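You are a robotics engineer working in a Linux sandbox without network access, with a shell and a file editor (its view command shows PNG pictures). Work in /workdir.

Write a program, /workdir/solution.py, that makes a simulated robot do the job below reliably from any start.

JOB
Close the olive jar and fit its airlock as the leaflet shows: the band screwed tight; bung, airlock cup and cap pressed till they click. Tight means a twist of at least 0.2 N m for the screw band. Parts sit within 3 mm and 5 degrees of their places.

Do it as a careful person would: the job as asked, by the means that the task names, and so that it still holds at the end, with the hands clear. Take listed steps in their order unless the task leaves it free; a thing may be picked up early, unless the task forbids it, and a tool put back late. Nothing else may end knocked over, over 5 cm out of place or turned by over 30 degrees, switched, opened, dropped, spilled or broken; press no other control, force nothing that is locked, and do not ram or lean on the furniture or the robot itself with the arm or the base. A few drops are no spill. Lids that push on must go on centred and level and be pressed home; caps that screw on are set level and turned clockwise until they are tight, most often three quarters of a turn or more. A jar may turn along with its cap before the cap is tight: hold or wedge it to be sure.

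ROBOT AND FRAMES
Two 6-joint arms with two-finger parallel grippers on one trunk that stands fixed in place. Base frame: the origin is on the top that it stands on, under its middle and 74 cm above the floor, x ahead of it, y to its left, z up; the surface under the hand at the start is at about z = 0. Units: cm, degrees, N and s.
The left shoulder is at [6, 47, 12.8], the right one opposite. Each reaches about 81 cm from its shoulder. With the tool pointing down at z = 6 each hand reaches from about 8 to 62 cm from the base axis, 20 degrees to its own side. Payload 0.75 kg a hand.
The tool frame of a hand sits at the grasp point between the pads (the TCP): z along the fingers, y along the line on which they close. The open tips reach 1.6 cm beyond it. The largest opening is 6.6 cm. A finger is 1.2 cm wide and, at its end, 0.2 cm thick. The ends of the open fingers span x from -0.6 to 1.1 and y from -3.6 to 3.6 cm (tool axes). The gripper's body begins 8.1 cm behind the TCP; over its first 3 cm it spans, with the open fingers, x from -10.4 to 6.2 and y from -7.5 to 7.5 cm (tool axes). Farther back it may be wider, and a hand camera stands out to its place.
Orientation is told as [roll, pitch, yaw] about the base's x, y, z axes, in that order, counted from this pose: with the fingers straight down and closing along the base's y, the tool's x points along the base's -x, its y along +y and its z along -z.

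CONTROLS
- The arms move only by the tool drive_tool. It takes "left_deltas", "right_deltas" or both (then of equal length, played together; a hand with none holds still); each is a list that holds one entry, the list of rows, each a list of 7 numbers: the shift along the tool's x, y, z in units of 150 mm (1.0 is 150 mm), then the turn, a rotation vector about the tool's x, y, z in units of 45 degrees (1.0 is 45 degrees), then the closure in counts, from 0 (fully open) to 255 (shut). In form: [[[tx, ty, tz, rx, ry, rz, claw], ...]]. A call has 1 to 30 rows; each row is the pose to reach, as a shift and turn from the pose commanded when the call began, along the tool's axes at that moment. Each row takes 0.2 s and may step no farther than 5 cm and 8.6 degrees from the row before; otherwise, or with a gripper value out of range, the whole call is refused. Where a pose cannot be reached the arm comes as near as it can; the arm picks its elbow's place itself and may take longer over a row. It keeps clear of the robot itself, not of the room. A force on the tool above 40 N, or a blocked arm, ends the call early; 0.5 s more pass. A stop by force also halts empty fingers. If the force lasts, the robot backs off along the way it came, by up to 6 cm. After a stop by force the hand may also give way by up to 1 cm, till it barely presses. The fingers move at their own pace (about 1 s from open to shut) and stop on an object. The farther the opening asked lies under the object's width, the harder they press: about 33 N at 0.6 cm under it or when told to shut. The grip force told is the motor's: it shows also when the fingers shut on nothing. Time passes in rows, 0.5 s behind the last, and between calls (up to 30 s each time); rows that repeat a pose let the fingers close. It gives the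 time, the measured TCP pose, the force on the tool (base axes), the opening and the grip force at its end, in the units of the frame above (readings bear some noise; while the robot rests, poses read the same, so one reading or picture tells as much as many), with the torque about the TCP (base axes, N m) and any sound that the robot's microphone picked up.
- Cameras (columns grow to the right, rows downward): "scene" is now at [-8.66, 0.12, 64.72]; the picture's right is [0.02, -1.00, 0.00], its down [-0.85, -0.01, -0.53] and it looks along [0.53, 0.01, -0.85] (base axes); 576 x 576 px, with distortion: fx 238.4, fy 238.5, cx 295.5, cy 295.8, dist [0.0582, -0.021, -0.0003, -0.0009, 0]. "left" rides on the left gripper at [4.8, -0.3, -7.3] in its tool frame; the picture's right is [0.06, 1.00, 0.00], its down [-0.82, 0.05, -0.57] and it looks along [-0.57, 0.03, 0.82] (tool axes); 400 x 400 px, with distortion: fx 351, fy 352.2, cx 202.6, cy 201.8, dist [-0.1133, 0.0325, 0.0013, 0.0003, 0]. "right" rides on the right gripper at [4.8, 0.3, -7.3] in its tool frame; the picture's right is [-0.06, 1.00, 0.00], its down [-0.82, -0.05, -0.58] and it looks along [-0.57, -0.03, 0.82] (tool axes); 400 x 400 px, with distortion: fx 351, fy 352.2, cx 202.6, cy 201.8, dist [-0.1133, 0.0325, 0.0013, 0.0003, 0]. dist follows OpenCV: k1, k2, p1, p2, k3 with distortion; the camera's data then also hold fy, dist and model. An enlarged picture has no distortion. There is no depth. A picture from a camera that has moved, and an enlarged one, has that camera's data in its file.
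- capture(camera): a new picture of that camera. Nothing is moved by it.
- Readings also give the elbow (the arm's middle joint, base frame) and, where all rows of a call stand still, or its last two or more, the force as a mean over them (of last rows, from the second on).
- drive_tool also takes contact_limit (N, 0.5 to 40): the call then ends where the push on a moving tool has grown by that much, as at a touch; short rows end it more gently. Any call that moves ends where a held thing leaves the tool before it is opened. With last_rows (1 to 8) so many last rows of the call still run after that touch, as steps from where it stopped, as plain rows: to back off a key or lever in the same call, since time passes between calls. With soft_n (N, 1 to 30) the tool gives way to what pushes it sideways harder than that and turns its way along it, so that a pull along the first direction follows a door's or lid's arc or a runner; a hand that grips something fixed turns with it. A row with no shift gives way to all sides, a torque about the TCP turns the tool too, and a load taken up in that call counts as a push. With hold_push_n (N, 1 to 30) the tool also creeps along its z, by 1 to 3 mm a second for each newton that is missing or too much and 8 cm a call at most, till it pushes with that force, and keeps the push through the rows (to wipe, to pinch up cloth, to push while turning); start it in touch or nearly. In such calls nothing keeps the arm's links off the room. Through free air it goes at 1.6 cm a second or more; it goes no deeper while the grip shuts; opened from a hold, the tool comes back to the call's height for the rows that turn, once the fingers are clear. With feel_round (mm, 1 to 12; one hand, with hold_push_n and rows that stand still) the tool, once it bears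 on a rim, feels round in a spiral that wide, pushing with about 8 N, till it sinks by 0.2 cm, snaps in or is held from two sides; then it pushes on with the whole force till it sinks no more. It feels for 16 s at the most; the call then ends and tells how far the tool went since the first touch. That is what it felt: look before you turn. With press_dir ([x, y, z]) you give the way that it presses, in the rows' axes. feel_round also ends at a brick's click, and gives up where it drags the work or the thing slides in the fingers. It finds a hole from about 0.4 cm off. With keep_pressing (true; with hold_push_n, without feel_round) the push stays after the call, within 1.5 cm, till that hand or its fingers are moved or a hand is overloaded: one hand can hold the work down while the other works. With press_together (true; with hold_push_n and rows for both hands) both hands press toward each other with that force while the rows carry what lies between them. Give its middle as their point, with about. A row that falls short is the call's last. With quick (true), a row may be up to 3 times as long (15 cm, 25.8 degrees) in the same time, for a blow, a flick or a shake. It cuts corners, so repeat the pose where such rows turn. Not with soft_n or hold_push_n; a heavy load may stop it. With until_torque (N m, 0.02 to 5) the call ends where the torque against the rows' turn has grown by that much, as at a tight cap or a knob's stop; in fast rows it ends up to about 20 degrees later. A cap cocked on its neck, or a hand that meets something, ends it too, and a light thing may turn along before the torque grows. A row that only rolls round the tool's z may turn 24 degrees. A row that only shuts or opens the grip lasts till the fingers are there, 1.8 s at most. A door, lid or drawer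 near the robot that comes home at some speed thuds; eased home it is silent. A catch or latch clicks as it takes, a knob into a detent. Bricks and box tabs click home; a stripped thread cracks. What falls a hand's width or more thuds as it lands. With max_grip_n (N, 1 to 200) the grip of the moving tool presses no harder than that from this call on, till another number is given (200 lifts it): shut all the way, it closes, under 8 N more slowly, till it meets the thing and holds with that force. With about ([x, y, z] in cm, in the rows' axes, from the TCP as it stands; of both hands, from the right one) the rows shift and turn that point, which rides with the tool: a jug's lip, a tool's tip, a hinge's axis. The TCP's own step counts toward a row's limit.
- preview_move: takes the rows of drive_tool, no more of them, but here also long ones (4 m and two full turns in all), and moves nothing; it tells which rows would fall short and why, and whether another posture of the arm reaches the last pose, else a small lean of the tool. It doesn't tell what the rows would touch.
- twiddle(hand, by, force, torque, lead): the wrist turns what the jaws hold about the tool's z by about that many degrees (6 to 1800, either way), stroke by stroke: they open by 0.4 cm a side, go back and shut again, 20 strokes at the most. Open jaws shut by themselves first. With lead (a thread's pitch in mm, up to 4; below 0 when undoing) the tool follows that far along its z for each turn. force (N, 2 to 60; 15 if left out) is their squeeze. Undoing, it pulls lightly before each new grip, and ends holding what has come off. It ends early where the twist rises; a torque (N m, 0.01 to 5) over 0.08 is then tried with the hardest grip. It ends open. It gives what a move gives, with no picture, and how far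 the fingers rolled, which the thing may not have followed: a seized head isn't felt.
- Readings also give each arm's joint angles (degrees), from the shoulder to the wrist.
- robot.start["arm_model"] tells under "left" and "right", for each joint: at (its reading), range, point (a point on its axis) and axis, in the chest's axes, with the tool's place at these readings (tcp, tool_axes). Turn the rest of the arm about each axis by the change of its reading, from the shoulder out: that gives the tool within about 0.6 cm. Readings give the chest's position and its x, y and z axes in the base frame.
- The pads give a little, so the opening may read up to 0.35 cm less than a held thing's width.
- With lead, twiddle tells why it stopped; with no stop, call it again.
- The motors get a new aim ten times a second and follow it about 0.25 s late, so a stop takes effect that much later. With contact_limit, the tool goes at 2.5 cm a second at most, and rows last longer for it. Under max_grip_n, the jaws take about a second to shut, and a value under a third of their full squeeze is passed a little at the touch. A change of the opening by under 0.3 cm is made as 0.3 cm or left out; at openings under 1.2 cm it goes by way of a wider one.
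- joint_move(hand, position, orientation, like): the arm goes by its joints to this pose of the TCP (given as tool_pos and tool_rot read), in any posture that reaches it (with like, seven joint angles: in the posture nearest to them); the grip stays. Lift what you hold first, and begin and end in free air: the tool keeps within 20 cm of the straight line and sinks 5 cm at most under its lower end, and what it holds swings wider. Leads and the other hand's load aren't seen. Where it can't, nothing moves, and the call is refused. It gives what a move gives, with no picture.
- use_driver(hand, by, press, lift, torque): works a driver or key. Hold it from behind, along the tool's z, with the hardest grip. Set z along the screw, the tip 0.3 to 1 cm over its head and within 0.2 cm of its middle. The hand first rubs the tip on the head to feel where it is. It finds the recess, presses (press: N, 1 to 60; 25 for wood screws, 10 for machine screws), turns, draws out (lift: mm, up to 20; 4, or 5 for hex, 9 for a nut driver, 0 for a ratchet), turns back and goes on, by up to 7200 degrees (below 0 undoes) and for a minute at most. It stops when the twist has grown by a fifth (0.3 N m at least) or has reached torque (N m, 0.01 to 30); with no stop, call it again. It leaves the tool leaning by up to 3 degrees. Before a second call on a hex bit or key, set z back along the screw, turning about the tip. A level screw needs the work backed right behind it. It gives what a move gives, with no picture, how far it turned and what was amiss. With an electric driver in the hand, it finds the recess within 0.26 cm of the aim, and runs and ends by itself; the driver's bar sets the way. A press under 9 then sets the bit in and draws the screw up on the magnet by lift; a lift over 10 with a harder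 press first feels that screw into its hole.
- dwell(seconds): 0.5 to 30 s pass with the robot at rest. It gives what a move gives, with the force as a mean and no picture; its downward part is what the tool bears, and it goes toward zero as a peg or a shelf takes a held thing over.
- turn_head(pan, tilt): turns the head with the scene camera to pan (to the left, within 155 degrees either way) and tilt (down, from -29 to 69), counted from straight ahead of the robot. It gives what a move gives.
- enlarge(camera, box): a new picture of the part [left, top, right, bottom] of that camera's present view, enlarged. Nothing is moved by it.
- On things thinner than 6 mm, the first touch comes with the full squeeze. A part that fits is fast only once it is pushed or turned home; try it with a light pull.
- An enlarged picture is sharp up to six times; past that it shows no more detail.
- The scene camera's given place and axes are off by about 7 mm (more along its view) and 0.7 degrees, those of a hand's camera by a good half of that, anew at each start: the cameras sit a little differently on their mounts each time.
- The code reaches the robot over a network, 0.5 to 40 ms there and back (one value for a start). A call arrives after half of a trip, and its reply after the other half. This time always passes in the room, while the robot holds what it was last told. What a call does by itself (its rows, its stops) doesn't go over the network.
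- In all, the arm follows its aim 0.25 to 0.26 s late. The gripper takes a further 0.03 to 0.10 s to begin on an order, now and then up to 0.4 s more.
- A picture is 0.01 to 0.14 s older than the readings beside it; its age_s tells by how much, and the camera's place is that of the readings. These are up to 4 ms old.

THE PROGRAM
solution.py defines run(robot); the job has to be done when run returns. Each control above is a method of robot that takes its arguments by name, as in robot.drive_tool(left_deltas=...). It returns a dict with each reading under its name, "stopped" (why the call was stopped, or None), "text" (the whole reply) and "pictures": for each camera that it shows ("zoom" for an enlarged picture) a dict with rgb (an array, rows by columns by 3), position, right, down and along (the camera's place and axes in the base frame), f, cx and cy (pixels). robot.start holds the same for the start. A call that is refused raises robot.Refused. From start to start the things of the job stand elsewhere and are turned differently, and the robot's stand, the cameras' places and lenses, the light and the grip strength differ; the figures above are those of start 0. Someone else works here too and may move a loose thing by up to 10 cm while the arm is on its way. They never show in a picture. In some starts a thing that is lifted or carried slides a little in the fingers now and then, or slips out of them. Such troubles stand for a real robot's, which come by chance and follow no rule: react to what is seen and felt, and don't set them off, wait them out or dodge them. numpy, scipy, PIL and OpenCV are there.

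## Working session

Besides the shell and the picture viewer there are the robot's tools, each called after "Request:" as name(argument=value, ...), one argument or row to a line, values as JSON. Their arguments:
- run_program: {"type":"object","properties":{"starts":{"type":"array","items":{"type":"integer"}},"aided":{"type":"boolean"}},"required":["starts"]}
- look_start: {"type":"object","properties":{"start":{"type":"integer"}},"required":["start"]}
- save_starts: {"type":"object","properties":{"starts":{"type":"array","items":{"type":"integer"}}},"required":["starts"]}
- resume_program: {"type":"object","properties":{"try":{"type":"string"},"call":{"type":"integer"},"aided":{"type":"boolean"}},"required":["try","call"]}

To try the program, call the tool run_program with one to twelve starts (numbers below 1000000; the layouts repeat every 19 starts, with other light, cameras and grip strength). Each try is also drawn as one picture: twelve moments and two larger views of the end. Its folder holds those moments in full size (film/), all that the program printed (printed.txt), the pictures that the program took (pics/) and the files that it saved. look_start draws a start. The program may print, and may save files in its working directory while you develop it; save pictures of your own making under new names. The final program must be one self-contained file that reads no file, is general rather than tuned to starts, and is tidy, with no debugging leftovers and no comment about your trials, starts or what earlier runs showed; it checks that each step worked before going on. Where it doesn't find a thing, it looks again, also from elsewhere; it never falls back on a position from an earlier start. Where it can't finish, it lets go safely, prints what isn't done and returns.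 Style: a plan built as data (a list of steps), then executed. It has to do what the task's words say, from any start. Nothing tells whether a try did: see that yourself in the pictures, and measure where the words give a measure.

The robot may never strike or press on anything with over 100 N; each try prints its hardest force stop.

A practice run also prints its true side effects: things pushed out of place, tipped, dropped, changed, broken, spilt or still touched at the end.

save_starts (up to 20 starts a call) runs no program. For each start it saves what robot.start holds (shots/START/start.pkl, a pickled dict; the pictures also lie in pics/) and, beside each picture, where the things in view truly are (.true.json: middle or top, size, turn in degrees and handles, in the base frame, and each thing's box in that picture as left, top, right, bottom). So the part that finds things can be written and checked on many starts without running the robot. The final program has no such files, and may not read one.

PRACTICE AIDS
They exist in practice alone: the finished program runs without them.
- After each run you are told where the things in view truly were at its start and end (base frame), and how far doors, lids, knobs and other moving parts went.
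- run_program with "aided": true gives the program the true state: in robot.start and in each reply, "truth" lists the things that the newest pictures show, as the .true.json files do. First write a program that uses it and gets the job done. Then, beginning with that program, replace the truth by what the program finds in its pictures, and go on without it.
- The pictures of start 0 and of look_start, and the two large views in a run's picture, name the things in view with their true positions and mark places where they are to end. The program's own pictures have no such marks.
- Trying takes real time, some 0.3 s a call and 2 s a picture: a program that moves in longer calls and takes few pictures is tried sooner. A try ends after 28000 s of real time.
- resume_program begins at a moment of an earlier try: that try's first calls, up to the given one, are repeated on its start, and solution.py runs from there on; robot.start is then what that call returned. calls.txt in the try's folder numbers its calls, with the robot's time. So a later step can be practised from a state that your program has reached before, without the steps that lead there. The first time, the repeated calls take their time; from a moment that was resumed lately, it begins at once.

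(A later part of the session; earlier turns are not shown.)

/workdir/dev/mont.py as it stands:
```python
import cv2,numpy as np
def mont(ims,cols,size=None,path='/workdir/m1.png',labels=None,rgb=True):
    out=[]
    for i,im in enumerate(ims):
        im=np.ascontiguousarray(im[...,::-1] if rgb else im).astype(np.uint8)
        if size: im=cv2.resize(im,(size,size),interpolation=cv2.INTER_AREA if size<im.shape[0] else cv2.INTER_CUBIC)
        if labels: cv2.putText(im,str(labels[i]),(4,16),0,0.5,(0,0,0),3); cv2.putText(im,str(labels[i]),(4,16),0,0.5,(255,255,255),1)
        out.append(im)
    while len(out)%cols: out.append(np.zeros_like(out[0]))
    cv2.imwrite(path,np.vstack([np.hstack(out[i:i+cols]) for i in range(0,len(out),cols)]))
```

View /workdir/m1.png

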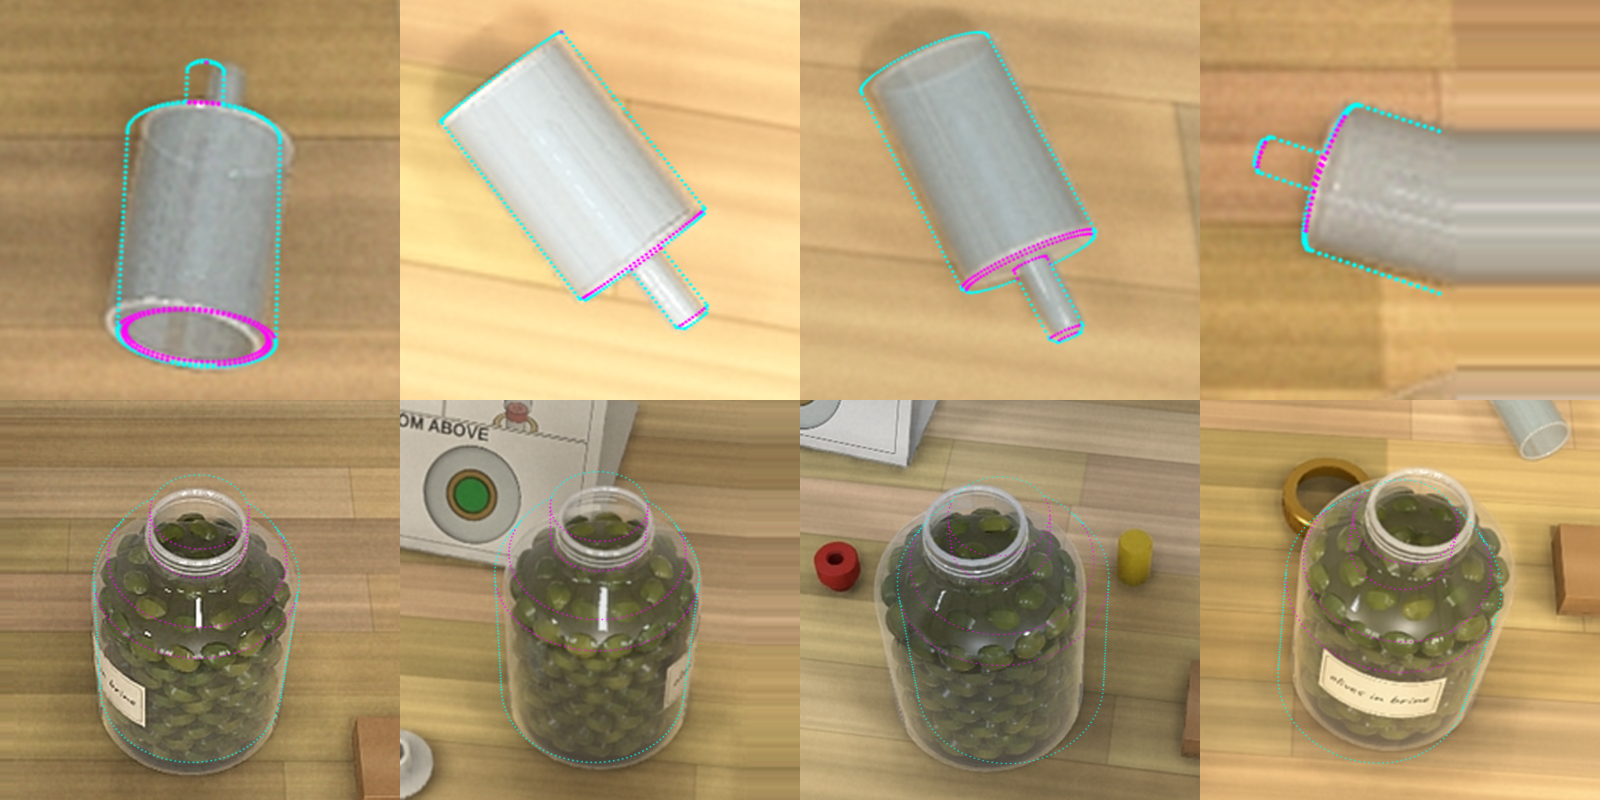

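```bash
cd /workdir; wc -l src/*.py dev/*.py; cat src/a_head.py src/b_parts.py
```

```text
    71 src/a_head.py
    41 src/b_parts.py
   383 src/c_vision.py
    93 src/d_chart.py
   254 src/e_arm.py
    89 src/f_room.py
    40 src/g_plan.py
   178 src/h_job.py
    62 dev/dbg.py
    19 dev/e1.py
    16 dev/e10.py
    25 dev/e2.py
    35 dev/e3.py
    35 dev/e4.py
    18 dev/e5.py
    35 dev/e6.py
    57 dev/e7.py
    45 dev/e8.py
    51 dev/e9.py
    28 dev/env.py
    72 dev/lib0.py
    10 dev/mont.py
    38 dev/prof.py
    11 dev/sh.py
    26 dev/t1.py
     8 dev/t10.py
     7 dev/t11.py
    15 dev/t12.py
     7 dev/t13.py
    11 dev/t14.py
    25 dev/t15.py
    10 dev/t16.py
     8 dev/t2.py
    26 dev/t3.py
    27 dev/t4.py
    13 dev/t5.py
    16 dev/t6.py
    10 dev/t7.py
    10 dev/t8.py
    22 dev/t9.py
  1947 total
"""Close the olive jar and fit its airlock, in the order of the leaflet.

Every part is a surface of revolution.  Its pose is found by fitting the edges of its model to a
picture.  The hand's camera sees the held part and its seat at once, so the errors of the arm's
readings drop out of the alignment.  Units: cm, degrees, N.
"""
from copy import copy
from dataclasses import dataclass, field, replace

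import cv2
import numpy as np
from scipy.ndimage import map_coordinates
from scipy.spatial.transform import Rotation

UP = np.array([0.0, 0.0, 1.0])


# ---------------------------------------------------------------- geometry

def unit(v):
    v = np.asarray(v, float)
    return v / np.maximum(np.linalg.norm(v, axis=-1, keepdims=True), 1e-12)


def turn(vector):
    """Rotation matrix of a rotation vector in degrees."""
    return Rotation.from_rotvec(np.radians(vector)).as_matrix()


def turn_vector(matrix):
    return np.degrees(Rotation.from_matrix(matrix).as_rotvec())


def swing(a, b):
    """Smallest rotation vector that takes direction a to direction b."""
    normal = np.cross(a, b)
    return unit(normal) * np.degrees(np.arctan2(np.linalg.norm(normal), np.dot(a, b)))


def angle(a, b):
    return float(np.linalg.norm(swing(a, b)))


def heading(degrees):
    return np.array([np.cos(np.radians(degrees)), np.sin(np.radians(degrees)), 0.0])


def slanted(slant, azimuth):
    """The direction so many degrees from upright, towards an azimuth."""
    return np.cos(np.radians(slant)) * UP + np.sin(np.radians(slant)) * heading(azimuth)


def bearing(v):
    return float(np.degrees(np.arctan2(v[1], v[0])))


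def flat(v):
    return np.asarray(v, float) * (1, 1, 0)


def wrap(degrees):
    return (np.asarray(degrees) + 180.0) % 360.0 - 180.0


def spread(points, reach):
    return np.vstack([points + step for step in np.vstack([np.eye(3), -np.eye(3)]) * reach])


def ramp(x, low, high):
    return np.clip((x - low) / (high - low), 0.0, 1.0)

# ---------------------------------------------------------------- the parts

@dataclass(frozen=True)
class Shape:
    """A part as it looks."""
    profile: tuple              # closed and counter-clockwise, as (radius, height)
    tint: tuple                 # logs against the table: red over green, blue over green, least brightness
    rests: tuple = ((0, 0),)    # ways to rest on a level top, as (slant of its axis, height of its foot)

    @property
    def radius(self):
        return max(r for r, _ in self.profile)

    @property
    def height(self):
        return max(z for _, z in self.profile)


SHAPES = {
    "jar": Shape(((2.27, 16.49), (2.6, 16.49), (2.6, 16.5), (2.27, 16.5)), (-0.13, 0.33, -0.35)),
    "weight": Shape(((0, 0), (1.95, 0), (2.1, 0.15), (2.1, 0.9), (0.7, 0.9), (0.7, 1.7), (0.9, 1.86), (0.9, 2.5),
                     (0.75, 2.65), (0, 2.65)),
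                    (-0.42, 0.76, -1.6), ((0, 0), (127, 2.22), (180, 2.65))),
    "seal": Shape(((1.88, 0), (2.08, 0), (2.18, 0.1), (2.18, 0.6), (2.6, 0.6), (2.6, 0.8), (1.88, 0.8)),
                  (0.55, -0.55, -1.6), ((0, 0), (180, 0.8))),
    "lid": Shape(((0.95, 0), (1.7, 0), (1.82, 0.12), (1.82, 0.6), (2.6, 0.6), (2.6, 0.78), (1.29, 0.78), (1.29, 2.2),
                  (1.05, 2.2), (0.95, 2.1)),
                 (-0.13, 0.28, -1.6), ((0, 0), (133, 2.44), (180, 2.2))),
    "band": Shape(((2.72, 0), (3.0, 0), (3.0, 1.68), (2.88, 1.8), (2.2, 1.8), (2.2, 1.61), (2.72, 1.61)),
                  (0.18, -0.8, -1.6), ((0, 0), (90, 3.0), (180, 1.8))),
    "bung": Shape(((0.48, 0), (0.8, 0), (0.92, 0.2), (0.92, 1.2), (1.4, 1.2), (1.4, 2.5), (1.3, 2.6), (0.615, 2.6),
                   (0.48, 2.465)),
                  (1.05, 0.0, -1.6), ((0, 0), (64, 0.74), (90, 1.4), (180, 2.6))),
    "cup": Shape(((0, 0), (0.32, 0), (0.44, 0.12), (0.44, 1.8), (1.72, 1.8), (1.8, 1.88), (1.8, 7.02), (1.67, 7.02),
                  (1.61, 6.96), (1.61, 2.0), (0, 2.0)),
                 (-0.21, 0.35, -1.6), ((90, 1.8), (180, 7.02))),
    "float": Shape(((0.945, 0), (1.1, 0), (1.1, 3.27), (0.97, 3.4), (0, 3.4), (0, 3.2), (0.945, 3.2)),
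                   (0.01, -0.98, -1.6), ((0, 0), (90, 1.1), (180, 3.4))),
    "cap": Shape(((1.85, 0), (2.09, 0), (2.09, 1.13), (2.02, 1.2), (0, 1.2), (0, 1.0), (1.85, 1.0)),
                 (-0.98, -0.45, -1.6), ((0, 0), (90, 2.09), (180, 1.2))),
}
```

```bash
cd /workdir; cat src/c_vision.py
```

```text
# ---------------------------------------------------------------- vision

class View:
    """A picture with its camera; white is the table's log colour as this camera sees it."""

    def __init__(self, picture, white=(0.18, -0.38, 5.4)):
        self.rgb = np.asarray(picture["rgb"])
        self.eye = np.array(picture["position"], float)
        u, _, v = np.linalg.svd(np.column_stack([picture[k] for k in ("right", "down", "along")]))
        self.axes = u @ v
        self.focal = np.array([picture["f"], picture.get("fy", picture["f"])], float)
        self.centre = np.array([picture["cx"], picture["cy"]], float)
        self.lens = np.array(picture.get("dist", np.zeros(5)), float)
        self.size = np.array(self.rgb.shape[1::-1])
        self.white = np.array(white)
        self.fingers = []

    def project(self, points):
        local = (np.asarray(points, float) - self.eye) @ self.axes
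        xy = local[..., :2] / np.maximum(local[..., 2:], 0.1)
        x, y = xy[..., 0], xy[..., 1]
        k1, k2, p1, p2, _ = self.lens
        r2 = np.minimum(x * x + y * y, 3.0)
        gain = 1 + k1 * r2 + k2 * r2 * r2
        bent = np.stack([x * gain + 2 * p1 * x * y + p2 * (r2 + 2 * x * x),
                         y * gain + 2 * p2 * x * y + p1 * (r2 + 2 * y * y)], -1)
        return bent * self.focal + self.centre

    def rays(self, pixels):
        xy = (np.asarray(pixels, float).reshape(-1, 1, 2) - self.centre) / self.focal
        xy = cv2.undistortPoints(xy, np.eye(3), self.lens).reshape(-1, 2)
        return unit(np.column_stack([xy, np.ones(len(xy))]) @ self.axes.T)

    def on_level(self, pixels, height):
        rays = self.rays(pixels)
        return self.eye + rays * ((height - self.eye[2]) / np.minimum(rays[:, 2:], -1e-3))

    def scale(self, point):
        """Pixels to the cm at a point."""
        return self.focal[0] / max((point - self.eye) @ self.axes[:, 2], 0.1)

    def inside(self, pixels, margin=0.0):
        return np.all((pixels >= margin) & (pixels <= self.size - 1 - margin), axis=-1)

    def around(self, points):
        """The piece of the view that holds the points."""
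        pixels = np.clip(self.project(points), 0, self.size - 1).astype(int)
        low, high = np.maximum(pixels.min(0) - 8, 0), pixels.max(0) + 8
        piece = copy(self)
        piece.rgb, piece.centre = self.rgb[low[1]:high[1], low[0]:high[0]], self.centre - low
        piece.size = np.array(piece.rgb.shape[1::-1])
        piece.fingers = [(*plane, outline - np.float32(low)) for *plane, outline in self.fingers]
        return piece

    def logs(self, blur):
        return np.log(cv2.GaussianBlur(self.rgb.astype(np.float32), (0, 0), blur) + 6.0)

    def likeness(self, logs, tint):
        """How much each pixel looks like a tint (None: like the black fingers), from 0 to 1."""
        if tint is None:
            return 1.0 - ramp(logs.max(-1), 4.45, 5.0)
        chroma = logs[..., ::2] - logs[..., 1:2] - self.white[:2]
        strength, way = np.hypot(*tint[:2]), unit(tint[:2])
        along, across = chroma @ way / strength, chroma @ (way[1], -way[0])
        width = 0.06 + 0.2 * strength * np.maximum(along, 1.0)
        return (ramp(along, 0.25, 0.6) * (1 - ramp(along, 2.0, 2.6)) * np.exp(-(across / width) ** 4 / 2)
                * ramp(logs.max(-1) - self.white[2], tint[2] - 0.4, tint[2]))

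    def behind_fingers(self, points):
        hidden = np.zeros(len(points), bool)
        for normal, offset, outline in self.fingers:
            pixels = self.project(points)
            covered = [cv2.pointPolygonTest(outline, (float(u), float(v)), True) > -4 for u, v in pixels]
            hidden |= np.array(covered, bool) & (points @ normal > offset)
        return hidden


@dataclass
class Edges:
    """Samples along a model's visible edges; side tells on which side of the picture's normal a tint lies."""
    points: np.ndarray
    tangents: np.ndarray
    tints: list
    side: np.ndarray

    def keep(self, mask):
        return Edges(self.points[mask], self.tangents[mask], self.tints, self.side[:, mask])

    def in_picture(self, view):
        pixels = view.project(self.points)
        along = unit(view.project(self.points + 0.01 * self.tangents) - pixels)
        return pixels, np.column_stack([along[:, 1], -along[:, 0]])


@dataclass
class Body:
    """Parts stacked on one axis, as (name, height of its foot), and where they stand."""
    parts: tuple
    pos: np.ndarray
    axis: np.ndarray = field(default_factory=UP.copy)
    support: float = 0.0

    def at(self, height):
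        return self.pos + height * self.axis

    @property
    def span(self):
        heights = [z + foot for name, foot in self.parts for _, z in SHAPES[name].profile]
        return min(heights), max(heights)

    @property
    def middle(self):
        return self.at(np.mean(self.span))

    @property
    def radius(self):
        return max(SHAPES[name].radius for name, _ in self.parts)

    @property
    def slant(self):
        return angle(UP, self.axis)

    def rest(self):
        """The nearest axis with which it can rest on a level top, and its foot's height then."""
        slant, height = min(SHAPES[self.parts[0][0]].rests, key=lambda rest: abs(rest[0] - self.slant))
        return slanted(slant, bearing(self.axis)), height

    def frame(self):
        return turn(swing(UP, self.axis)) if self.axis[2] > -0.999 else np.diag([1.0, -1.0, -1.0])

    def moved(self, shift=0.0, rotation=np.eye(3), about=None):
        about = self.middle if about is None else about
        return replace(self, pos=about + rotation @ (self.pos - about) + shift, axis=rotation @ self.axis)

    def hull(self):
        ring = np.array([heading(a) for a in range(0, 360, 30)]) @ self.frame().T * self.radius
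        return np.vstack([ring + self.at(z) for z in self.span])

    def faces(self):
        """Rows of r, z, dr, dz and the part's number, one for each cone or ring of the surface."""
        rows = []
        for number, (name, foot) in enumerate(self.parts):
            corners = np.array(SHAPES[name].profile, float) + (0, foot)
            steps = np.roll(corners, -1, 0) - corners
            rows += [(*c, *s, number) for c, s in zip(corners, steps) if c[0] + abs(s[0]) > 0]
        return np.array(rows)

    def cast(self, eye, rays):
        """Distance to the first hit of each ray, and the number of the part hit (-1: none)."""
        frame = self.frame()
        o, d = (eye - self.pos) @ frame, rays @ frame
        r, z, dr, dz, number = self.faces().T
        dx, dy, dh = d[:, :1], d[:, 1:2], d[:, 2:]
        level = np.abs(dz) < 1e-6
        slope = dr / np.where(level, 1.0, dz)
        r0, r1 = r + slope * (o[2] - z), slope * dh
        a, b, c = dx * dx + dy * dy - r1 * r1, o[0] * dx + o[1] * dy - r0 * r1, o[0] ** 2 + o[1] ** 2 - r0 * r0
        with np.errstate(all="ignore"):
            root = np.sqrt(b * b - a * c)
            t = np.where(level, (z - o[2]) / dh, np.array([(-b - root) / a, (-b + root) / a]))
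            share = np.where(level, (np.hypot(o[0] + t * dx, o[1] + t * dy) - r) / dr, (o[2] + t * dh - z) / dz)
            t = np.where((share >= 0) & (share <= 1) & (t > 0), t, np.inf).min(0)
        nearest = t.min(1)
        return nearest, np.where(np.isfinite(nearest), number[t.argmin(1)], -1)

    def edges(self, view, others=(), margin=3):
        """Creases and contours that the view shows."""
        frame, scale = self.frame(), view.scale(self.middle)
        eye = (view.eye - self.pos) @ frame
        pitch = max(0.05 * self.radius, 1.5 / scale)
        points, tangents = [], []
        faces = self.faces()
        for r, z, dr, dz, _ in faces:
            if r > 0:
                a = np.linspace(0, 2 * np.pi, int(2 * np.pi * r / pitch) + 6, endpoint=False)
                points.append(np.column_stack([r * np.cos(a), r * np.sin(a), np.full(len(a), z)]))
                tangents.append(np.column_stack([-np.sin(a), np.cos(a), 0 * a]))
            cosine = (r + dr / dz * (eye[2] - z)) / max(np.hypot(*eye[:2]), 1e-6) if abs(dz) > 1e-6 else 2.0
            count = int(np.hypot(dr, dz) / pitch)
            if abs(cosine) < 1 and count:
                share = (np.arange(count)[:, None] + 0.5) / count
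                for sign in (1, -1):
                    out = heading(bearing(eye) + sign * np.degrees(np.arccos(cosine)))
                    points.append((r + share * dr) * out + (z + share * dz) * UP)
                    tangents.append(np.tile(unit(dr * out + dz * UP), (count, 1)))
        points, tangents = np.vstack(points) @ frame.T + self.pos, np.vstack(tangents) @ frame.T
        distance = np.linalg.norm(points - view.eye, axis=1)
        across = unit(np.cross(tangents, points - view.eye)) * 0.004
        seen = np.maximum(*(self.cast(view.eye, unit(points + s * across - view.eye))[0] for s in (1, -1)))
        keep = (seen > distance - 0.05) & view.inside(view.project(points), margin)
        points, tangents, across, distance = points[keep], tangents[keep], across[keep] * 15, distance[keep]
        keep = ~view.behind_fingers(points)
        for other in others:
            for s in (1, -1):
                keep &= other.cast(view.eye, unit(points + s * across - view.eye))[0] > distance
        edges = Edges(points[keep], tangents[keep], [SHAPES[name].tint for name, _ in self.parts],
                      np.zeros((len(self.parts), keep.sum())))
        if keep.any():
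            pixels, normals = edges.in_picture(view)
            for s in (1, -1):
                hit = self.cast(view.eye, view.rays(pixels + s * normals * 0.05 * scale))[1]
                edges.side += s * (hit == np.arange(len(self.parts))[:, None])
        return edges


@dataclass
class Fingers:
    """The outline of the two open finger ends, as a model to be fitted like a body."""
    pos: np.ndarray
    axes: np.ndarray
    opening: float
    support: float = 0.0
    radius: float = 1.5

    @property
    def middle(self):
        return self.pos + FINGER_TIP * self.axes[:, 2]

    def moved(self, shift=0.0, rotation=np.eye(3)):
        return replace(self, pos=self.middle + rotation @ (self.pos - self.middle) + shift, axes=rotation @ self.axes)

    def corner(self, side, x, outer, back):
        """A point on a finger's long edge, so far back from the tip."""
        y = self.opening / 2 + outer * (0.2 + 0.27 * back)
        return self.pos + self.axes @ (x * (0.5 + 0.21 * back), side * y, FINGER_TIP - back)

    def edges(self, view, others=(), margin=3):
        points, tangents = [], []
        for side in (1, -1):
            chain = [self.corner(side, *c) for c in ((1, 1, 2), (1, 1, 0), (1, 0, 0), (-1, 0, 0), (-1, 0, 2.5))]
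            for a, b in zip(chain, chain[1:]):
                count = int(np.linalg.norm(b - a) / 0.06)
                points.append(a + (b - a) * (np.arange(count)[:, None] + 0.5) / count)
                tangents.append(np.tile(side * unit(b - a), (count, 1)))
        edges = Edges(np.vstack(points), np.vstack(tangents), [None], np.ones((1, sum(map(len, points)))))
        return edges.keep(view.inside(view.project(edges.points), margin))

    def shadows(self, view):
        """For each finger: the half space behind its inner face, and its outline in the view."""
        result = []
        for side in (1, -1):
            corners = [self.corner(side, x, outer, back) for x in (1, -1) for outer in (0, 1) for back in (0, 5)]
            normal = side * self.axes[:, 1]
            outline = cv2.convexHull(view.project(np.array(corners)).astype(np.float32))
            result.append((normal, self.pos @ normal + self.opening / 2 - 0.1, outline))
        return result


FINGER_TIP = 1.6


def search(view, model, reach, depth, others=()):
    """Slide the model across the view and along its ray to where tints and edges agree best."""
    scale = view.scale(model.middle)
    edges = model.edges(view, margin=-reach * scale)
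    if len(edges.points) < 10:
        return model
    shrink = min(1.0, 22.0 / (scale * min(model.radius, 2.0)))
    logs = cv2.resize(view.logs(0.5 / shrink), None, fx=shrink, fy=shrink, interpolation=cv2.INTER_LINEAR)
    free = np.ones(logs.shape[:2], np.uint8)
    for other in others:
        rays = view.rays((np.argwhere(free < 2)[:, ::-1] + 0.5) / shrink - 0.5)
        free &= (other.cast(view.eye, rays)[1] < 0).reshape(free.shape)
    free = cv2.erode(free, np.ones((5, 5), np.uint8), borderValue=0)
    span = int(reach * scale * shrink) + 2
    pad = 2 * span + 2

    def window(image, pixel):
        u, v = np.clip(np.round(pixel).astype(int) + pad - span, 0, np.array(image.shape[::-1]) - 2 * span - 1)
        return image[v:v + 2 * span + 1, u:u + 2 * span + 1]

    gx, gy = (cv2.Sobel(logs, cv2.CV_32F, *order, scale=1.0) for order in ((1, 0), (0, 1)))
    slopes = [np.pad(free * (np.tanh(np.linalg.norm(gx * np.cos(a) + gy * np.sin(a), axis=2))
                             - 0.7 * np.tanh(np.linalg.norm(gy * np.cos(a) - gx * np.sin(a), axis=2))), pad)
              for a in np.arange(8) * np.pi / 8]
    tints = [np.pad(view.likeness(logs, tint), pad) for tint in edges.tints]
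    free = np.pad(free, pad)
    ray = model.middle - view.eye
    offsets = np.hypot(*np.mgrid[-span:span + 1, -span:span + 1]) / span
    best, found = -np.inf, model
    count = int(depth / np.linalg.norm(ray) / 0.03) + 1
    for farther in np.linspace(-depth, depth, 2 * count + 1):
        pixels, normals = replace(edges, points=edges.points + farther * unit(ray)).in_picture(view)
        pixels = (pixels + 0.5) * shrink - 0.5
        way = np.round(np.arctan2(normals[:, 1], normals[:, 0]) / np.pi * 8).astype(int) % 8
        score, seen = np.zeros((2, *offsets.shape))
        for i, pixel in enumerate(pixels):
            score += 0.6 * window(slopes[way[i]], pixel)
            seen += window(free, pixel)
            for tint, side in zip(tints, edges.side[:, i]):
                if side:
                    step = 1.5 * side * normals[i]
                    score += (window(tint, pixel + step) - window(tint, pixel - step)) * window(free, pixel)
        score = score / (0.75 * seen + 0.25 * len(pixels)) - 0.04 * (offsets ** 2 + (farther / depth) ** 2)
        v, u = np.unravel_index(score.argmax(), score.shape)
        if score[v, u] > best:
            best = score[v, u]
            pixel = view.project(model.middle) + np.array([u - span, v - span]) / shrink
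            found = model.moved(view.eye + view.rays(pixel)[0] * (np.linalg.norm(ray) + farther) - model.middle)
    return found


def nearest_edges(view, logs, edges, width):
    """For each sample: the offset along its normal to the best edge, and how far to trust it."""
    pixels, normals = edges.in_picture(view)
    steps = np.arange(-2 * width - 2.5, 2 * width + 2.6, 0.5)
    grid = pixels[:, None] + steps[:, None] * normals[:, None]
    strip = np.stack([map_coordinates(logs[..., c], (grid[..., 1], grid[..., 0]), order=1, mode="nearest")
                      for c in range(3)], -1)
    contrast = np.linalg.norm(strip[:, 4:] - strip[:, :-4], axis=2)
    slope = np.linalg.norm(np.exp(strip[:, 4:]) - np.exp(strip[:, :-4]), axis=2)
    strength = contrast / (contrast + 0.15)
    for tint, side in zip(edges.tints, edges.side):
        like = view.likeness(strip, tint)
        like = np.pad(like, ((0, 0), (4, 4)), mode="edge")
        strength += 0.7 * np.maximum(side[:, None] * (like[:, 12:] - like[:, :-12]), 0) * ramp(contrast, 0.03, 0.1)
    peak = np.zeros_like(slope, bool)
    peak[:, 1:-1] = (slope[:, 1:-1] >= slope[:, :-2]) & (slope[:, 1:-1] > slope[:, 2:])
    steps = steps[2:-2]
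    merit = peak * strength * np.exp(-0.5 * (steps / width) ** 2)
    rows, best = np.arange(len(pixels)), np.clip(merit.argmax(1), 1, len(steps) - 2)
    before, here, after = (slope[rows, best + k] for k in (-1, 0, 1))
    offset = steps[best] + np.clip(0.25 * (before - after) / np.minimum(before - 2 * here + after, -1e-9), -0.5, 0.5)
    return offset, np.minimum(strength[rows, best], 1.0) * peak[rows, best] * ramp(contrast[rows, best], 0.03, 0.08)


def refine(view, model, lean, others=(), spread=1.0):
    """Fit the model's place, and its axis within about lean degrees, to the picture's edges."""
    fine = np.clip(view.scale(model.middle) / 45.0, 0.7, 1.6)
    coarse = max(view.scale(model.middle) * min(model.radius, 2.0) / 14.0, 1.5 * fine)
    prior = np.diag(np.r_[[spread ** -2] * 3, [max(lean, 1e-3) ** -2] * 3])
    total, logs = np.zeros(6), view.logs(0.8 * fine)
    for width in np.r_[np.geomspace(coarse, 1.2 * fine, 7), [1.2 * fine] * 2]:
        edges = model.edges(view, others)
        if len(edges.points) < 10:
            return replace(model, support=0.0)
        offset, trust = nearest_edges(view, logs, edges, width)
        pixels, normals = edges.in_picture(view)
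        pull = np.column_stack([((view.project(edges.points + 0.01 * e) - pixels) * normals).sum(1) / 0.01
                                for e in np.eye(3)])
        jacobian = np.column_stack([pull, np.radians(np.cross(edges.points - model.middle, pull))])
        step = np.zeros(6)
        for _ in range(5):
            weight = trust / (1 + ((offset - jacobian @ step) / (0.6 * width)) ** 2) / (2 * fine) ** 2
            step = np.linalg.solve(jacobian.T * weight @ jacobian + prior, jacobian.T * weight @ offset - prior @ total)
        total += step
        model = model.moved(step[:3], turn(step[3:]))
    outline = np.abs(edges.side).max(0) > 0
    hits = ramp(trust, 0.2, 0.6) * (np.abs(offset) < 1.5 * fine)
    whole = np.abs(model.edges(view, margin=-1000).side).max(0).sum()
    return replace(model, support=float(hits[outline].sum() / max(outline.sum(), 0.25 * whole, 1)))


def fit(view, model, reach, depth, lean, others=()):
    guesses = (model, search(view, model, reach, depth, others))
    return max((refine(view, guess, lean, others, min(depth / 2, 1.0)) for guess in guesses), key=lambda m: m.support)


def fill(view, body, others=()):
    """How much of the top part's visible face has its tint."""
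    corners = np.clip(view.project(body.hull()), 0, view.size - 1)
    pixels = np.stack(np.meshgrid(*np.linspace(corners.min(0), corners.max(0), 40).T), -1).reshape(-1, 2)
    rays = view.rays(pixels)
    distance, number = body.cast(view.eye, rays)
    seen = number == len(body.parts) - 1
    for other in others:
        seen &= other.cast(view.eye, rays)[0] > distance
    seen[seen] = ~view.behind_fingers(view.eye + rays[seen] * distance[seen, None])
    u, v = np.round(pixels[seen]).astype(int).T
    return float(view.likeness(view.logs(1.5)[v, u], SHAPES[body.parts[-1][0]].tint).sum() / max(seen.sum(), 10))


def table_white(view):
    """Log colour of the wooden top, which fills most of the bright part of the view."""
    logs = view.logs(1.5)[::4, ::4].reshape(-1, 3)
    grid = np.stack(np.meshgrid(*(np.arange(0, n, 4) for n in view.size)), -1).reshape(-1, 2)
    spots = view.on_level(grid, 0.0)
    top = (spots[:, 0] > 0) & (spots[:, 0] < 55) & (np.abs(spots[:, 1]) < 50) & (logs[:, 0] > 4.6)
    colour = np.column_stack([logs[:, ::2] - logs[:, 1:2], logs[:, 0]])
    top &= colour[:, 1] < -0.2
    return np.median(colour[top], axis=0) if top.sum() > 200 else view.white
```

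```bash
cd /workdir; cat src/d_chart.py; cat dev/t15.py; cat dev/env.py
```

```text
# ---------------------------------------------------------------- finding things on the table

CELL = 0.25
TABLE = np.stack(np.meshgrid(np.arange(-14, 68, CELL), np.arange(-66, 66, CELL), 0.0, indexing="ij"), -1)[:, :, 0]
LEAFLET_WIDTH, LEAFLET_DEPTH, LEAFLET_HEIGHT = 42.0, 19.5, 27.0


def lifted(view, point, height):
    """Where the view's ray to a point has that height."""
    return view.eye + (point - view.eye) * (height - view.eye[2]) / (point[2] - view.eye[2])


def identify(view, name, point):
    """The part that shows in the direction of a point, in whichever way it rests on the table."""
    view = view.around(spread(lifted(view, point, 1.5)[None], 7.5))
    best, most = None, -np.inf
    for number, (slant, height) in enumerate(SHAPES[name].rests):
        for azimuth in range(0, 360, 30 if slant % 180 else 360):
            guess = Body(((name, 0.0),), height * UP, slanted(slant, azimuth))
            guess = guess.moved(lifted(view, point, guess.middle[2]) - guess.middle)
            if slant % 180 and fill(view, guess) < 0.5:
                continue
            body = fit(view, guess, 1.2, 0.5, 10.0 if slant % 180 else 1.0)
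            merit = body.support + 0.5 * fill(view, body) - 0.1 * bool(number)
            if merit > most:
                body = replace(body, axis=slanted(slant, bearing(body.axis)))
                best, most = body.moved(lifted(view, body.middle, guess.middle[2]) - body.middle), merit
    return best if most > 0.9 else None


def reshaped(mask, operation, radius):
    size = 2 * int(radius / CELL) + 1
    return cv2.morphologyEx(mask.astype(np.uint8), operation, cv2.getStructuringElement(cv2.MORPH_ELLIPSE, (size, size))) > 0


def patches(mask, least, most=np.inf):
    """The connected patches of a mask whose area lies in that range, the largest first."""
    labels = cv2.connectedComponents(mask.astype(np.uint8))[1]
    areas = np.bincount(labels.ravel()) * CELL ** 2
    return [labels == k for k in np.argsort(-areas) if k and least < areas[k] < most]


class Chart:
    """The table top as one view shows it; bulk is what is neither wood nor small enough to be a part."""

    def __init__(self, view):
        self.view = view
        pixels = view.project(TABLE).astype(np.float32)
        self.seen = view.inside(pixels, 2) & ((TABLE - view.eye) @ view.axes[:, 2] > 5.0)
        self.logs = cv2.remap(view.logs(1.0), pixels, None, cv2.INTER_LINEAR)
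        self.red, self.blue = np.moveaxis(self.logs[..., ::2] - self.logs[..., 1:2] - view.white[:2], -1, 0)
        self.light = self.logs[..., 0] - view.white[2]
        wood = self.seen & (np.abs(self.red) < 0.16) & (np.abs(self.blue) < 0.18) & (self.light > -0.5)
        self.wood = np.sum(patches(reshaped(wood, cv2.MORPH_OPEN, 0.5), 60.0) + [0 * wood], axis=0) > 0
        self.bulk = reshaped(~self.wood, cv2.MORPH_OPEN, 4.0)

    def part(self, name):
        like = (self.view.likeness(self.logs, SHAPES[name].tint) > 0.5) & ~self.bulk
        found = [identify(self.view, name, TABLE[patch].mean(0))
                 for patch in patches(reshaped(like, cv2.MORPH_CLOSE, 0.5), 3.0, 60.0)[:3]]
        return max(filter(None, found), key=lambda body: body.support, default=None)

    def jar(self):
        olives = self.seen & (self.light < -0.55) & (np.abs(self.blue) < 0.25) & (np.abs(self.red + 0.13) < 0.17)
        for patch in patches(reshaped(reshaped(olives, cv2.MORPH_CLOSE, 1.0), cv2.MORPH_OPEN, 3.0), 50.0, 400.0):
            if self.seen[reshaped(patch, cv2.MORPH_DILATE, 2.0)].all():
                return Body((("jar", 0.0),), flat(lifted(self.view, TABLE[patch].mean(0), 10.0)))
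        return None

    def holder(self):
        """The wooden block, told by its dark hole, as a column."""
        for patch in patches(self.seen & (self.light < -0.6), 0.3, 3.0):
            ring = reshaped(patch, cv2.MORPH_DILATE, 1.75) & ~reshaped(patch, cv2.MORPH_DILATE, 0.75)
            if self.wood[ring].mean() > 0.85 and np.median(self.red[ring]) > 0.03:
                return [(*lifted(self.view, TABLE[patch].mean(0), 2.2)[:2], 4.6, 2.2)]
        return []

    def leaflet(self):
        """The tent of white card behind its front edge, as columns."""
        paper = self.bulk & self.seen & (self.blue > 0.12) & (self.light > -0.35)
        for patch in patches(reshaped(reshaped(paper, cv2.MORPH_CLOSE, 2.0), cv2.MORPH_OPEN, 3.0), 100.0)[:1]:
            hull = cv2.approxPolyDP(cv2.convexHull(np.float32(TABLE[patch][:, :2])), 1.0, True)[:, 0]
            corners = np.column_stack([hull, np.zeros(len(hull))])
            sides = np.roll(corners, -1, 0) - corners
            front = np.argmax((np.cross(UP, sides) * unit(flat(corners - self.view.eye))).sum(1))
            middle, along = corners[front] + sides[front] / 2, unit(sides[front])
            half = max(LEAFLET_WIDTH - np.linalg.norm(sides[front]) / 2 - 3.0, LEAFLET_WIDTH / 2)
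            return [(*(middle + a * along + share * LEAFLET_DEPTH * np.cross(UP, along))[:2], 1.5,
                     LEAFLET_HEIGHT * min(1.15 - abs(2 * share - 1), 1.0))
                    for a in np.linspace(-half, half, 20) for share in np.linspace(0.05, 0.95, 7)]
        return []
from env import *
import multiprocessing as mp
def one(d):
    s=int(d.split('start')[1]); T=truth(s); out=[]
    S=load(d); v0=[x['view'] for x in S if x['tag']=='scene'][0]; w=table_white(v0); t0=time.process_time()
    best={}
    for k,x in enumerate([x for x in S if x['tag'] in('scene','tile','hand')]):
        v=x['view']
        if x['tag']!='hand': v.white=w
        c=Chart(v)
        if x['tag']=='scene':
            L=np.array(c.leaflet()); j=c.jar()
            out.append(f"L {L[:,:2].mean(0)-T['leaflet']['centre'][:2] if 'leaflet' in T else L[:,:2].mean(0)} len {np.linalg.norm(L[0,:2]-L[-7,:2]):.0f} yaw {wrap(bearing(L[-7]-L[0])-(T['leaflet']['yaw'] if 'leaflet' in T else 0)):.0f} jar {(j.pos-T['jar']['centre'])[:2] if j else None}" if len(L) else 'NO LEAFLET'); continue
        j=c.jar() if x['tag']=='tile' else None; H=c.holder()
        if j: out.append(f"jar{k} {(j.pos-T['jar']['centre'])[:2]}")
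        if H: out.append(f"H{k} {np.linalg.norm(np.array(H[0][:2])-T['holder']['centre'][:2]):.1f}")
        for n in PARTS:
            b=c.part(n)
            if b:
                e=np.linalg.norm(b.middle-T[n]['centre']) if n in T else -1; bad=e>2.2 or abs(b.slant-SHAPES[n].rests[0][0])>1 or (n=='cup' and abs(wrap(bearing(b.axis)-T[n]['yaw']+90))>8)
                best.setdefault(n,[]).append(f"{k}:{b.support:.2f}"+(f"!!e{e:.1f} sl{b.slant:.0f}" if bad else ''))
    return f"{s} {time.process_time()-t0:.0f}s "+' '.join(out)+'\n     '+' '.join(f"{n}[{','.join(best.get(n,['MISSING']))}]" for n in PARTS)
if __name__=='__main__':
    with mp.Pool(2) as p:
        for r in p.imap(one,sorted(sum([glob.glob(f'/workdir/runs/{a}_*') for a in sys.argv[1:]],[]))): print(r)
import glob,pickle,json,sys,time
for f in sorted(glob.glob('/workdir/src/[a-y]_*.py')): exec(compile(open(f).read(),f,'exec'),globals())
from mont import mont
np.set_printoptions(precision=2, suppress=True, linewidth=160)
def rpy2R(r): return Rotation.from_euler('xyz',r,degrees=True).as_matrix()@np.diag([-1.,1,-1])
def draw(view,models,im=None,k=1,others=()):
    im=view.rgb.copy() if im is None else im
    if k!=1: im=cv2.resize(im,None,fx=k,fy=k,interpolation=cv2.INTER_CUBIC)
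    for m in models:
        e=m.edges(view,[o for o in others if o is not m])
        for p,s in zip(view.project(e.points),np.abs(e.side).max(0) if len(e.points) else []):
            cv2.circle(im,tuple(np.int32(((p+.5)*k-.5)*16)),12,(0,255,255) if s else (255,0,255),-1,cv2.LINE_AA,4)
    return im
def crop(view,body,im,k=1,m=1.25):
    px=view.project(body.hull()); c=((px.min(0)+px.max(0))/2+.5)*k; s=int((px.max(0)-px.min(0)).max()*m*k)
    return cv2.getRectSubPix(im,(s,s),tuple(float(x) for x in c))
KEY={'olive jar':'jar','stoneware weight':'weight','rubber seal':'seal','lid with a hole':'lid','airlock float':'float','screw band':'band','rubber bung':'bung','airlock cup':'cup','airlock cap':'cap','airlock holder':'holder','leaflet':'leaflet'}
def truth(s): return {KEY[t['name']]:t for t in json.load(open(f'/workdir/shots/{s%19}/pics/000_scene.true.json'))['things']}
def last(n=-1): return sorted(glob.glob('/workdir/runs/*'))[n]
def load(d=None):
    out=pickle.load(open((d or last())+'/saved.pkl','rb'))
    for s in out:
        v=View.__new__(View); v.__dict__.update(s['view']); s['view']=v
        for k,b in s.items():
            if isinstance(b,dict) and 'parts' in b: s[k]=Body(**b)
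            elif k=='others': s[k]=[Body(**o) for o in b]
            elif isinstance(b,dict) and 'opening' in b: s[k]=Fingers(**b)
    return out
```

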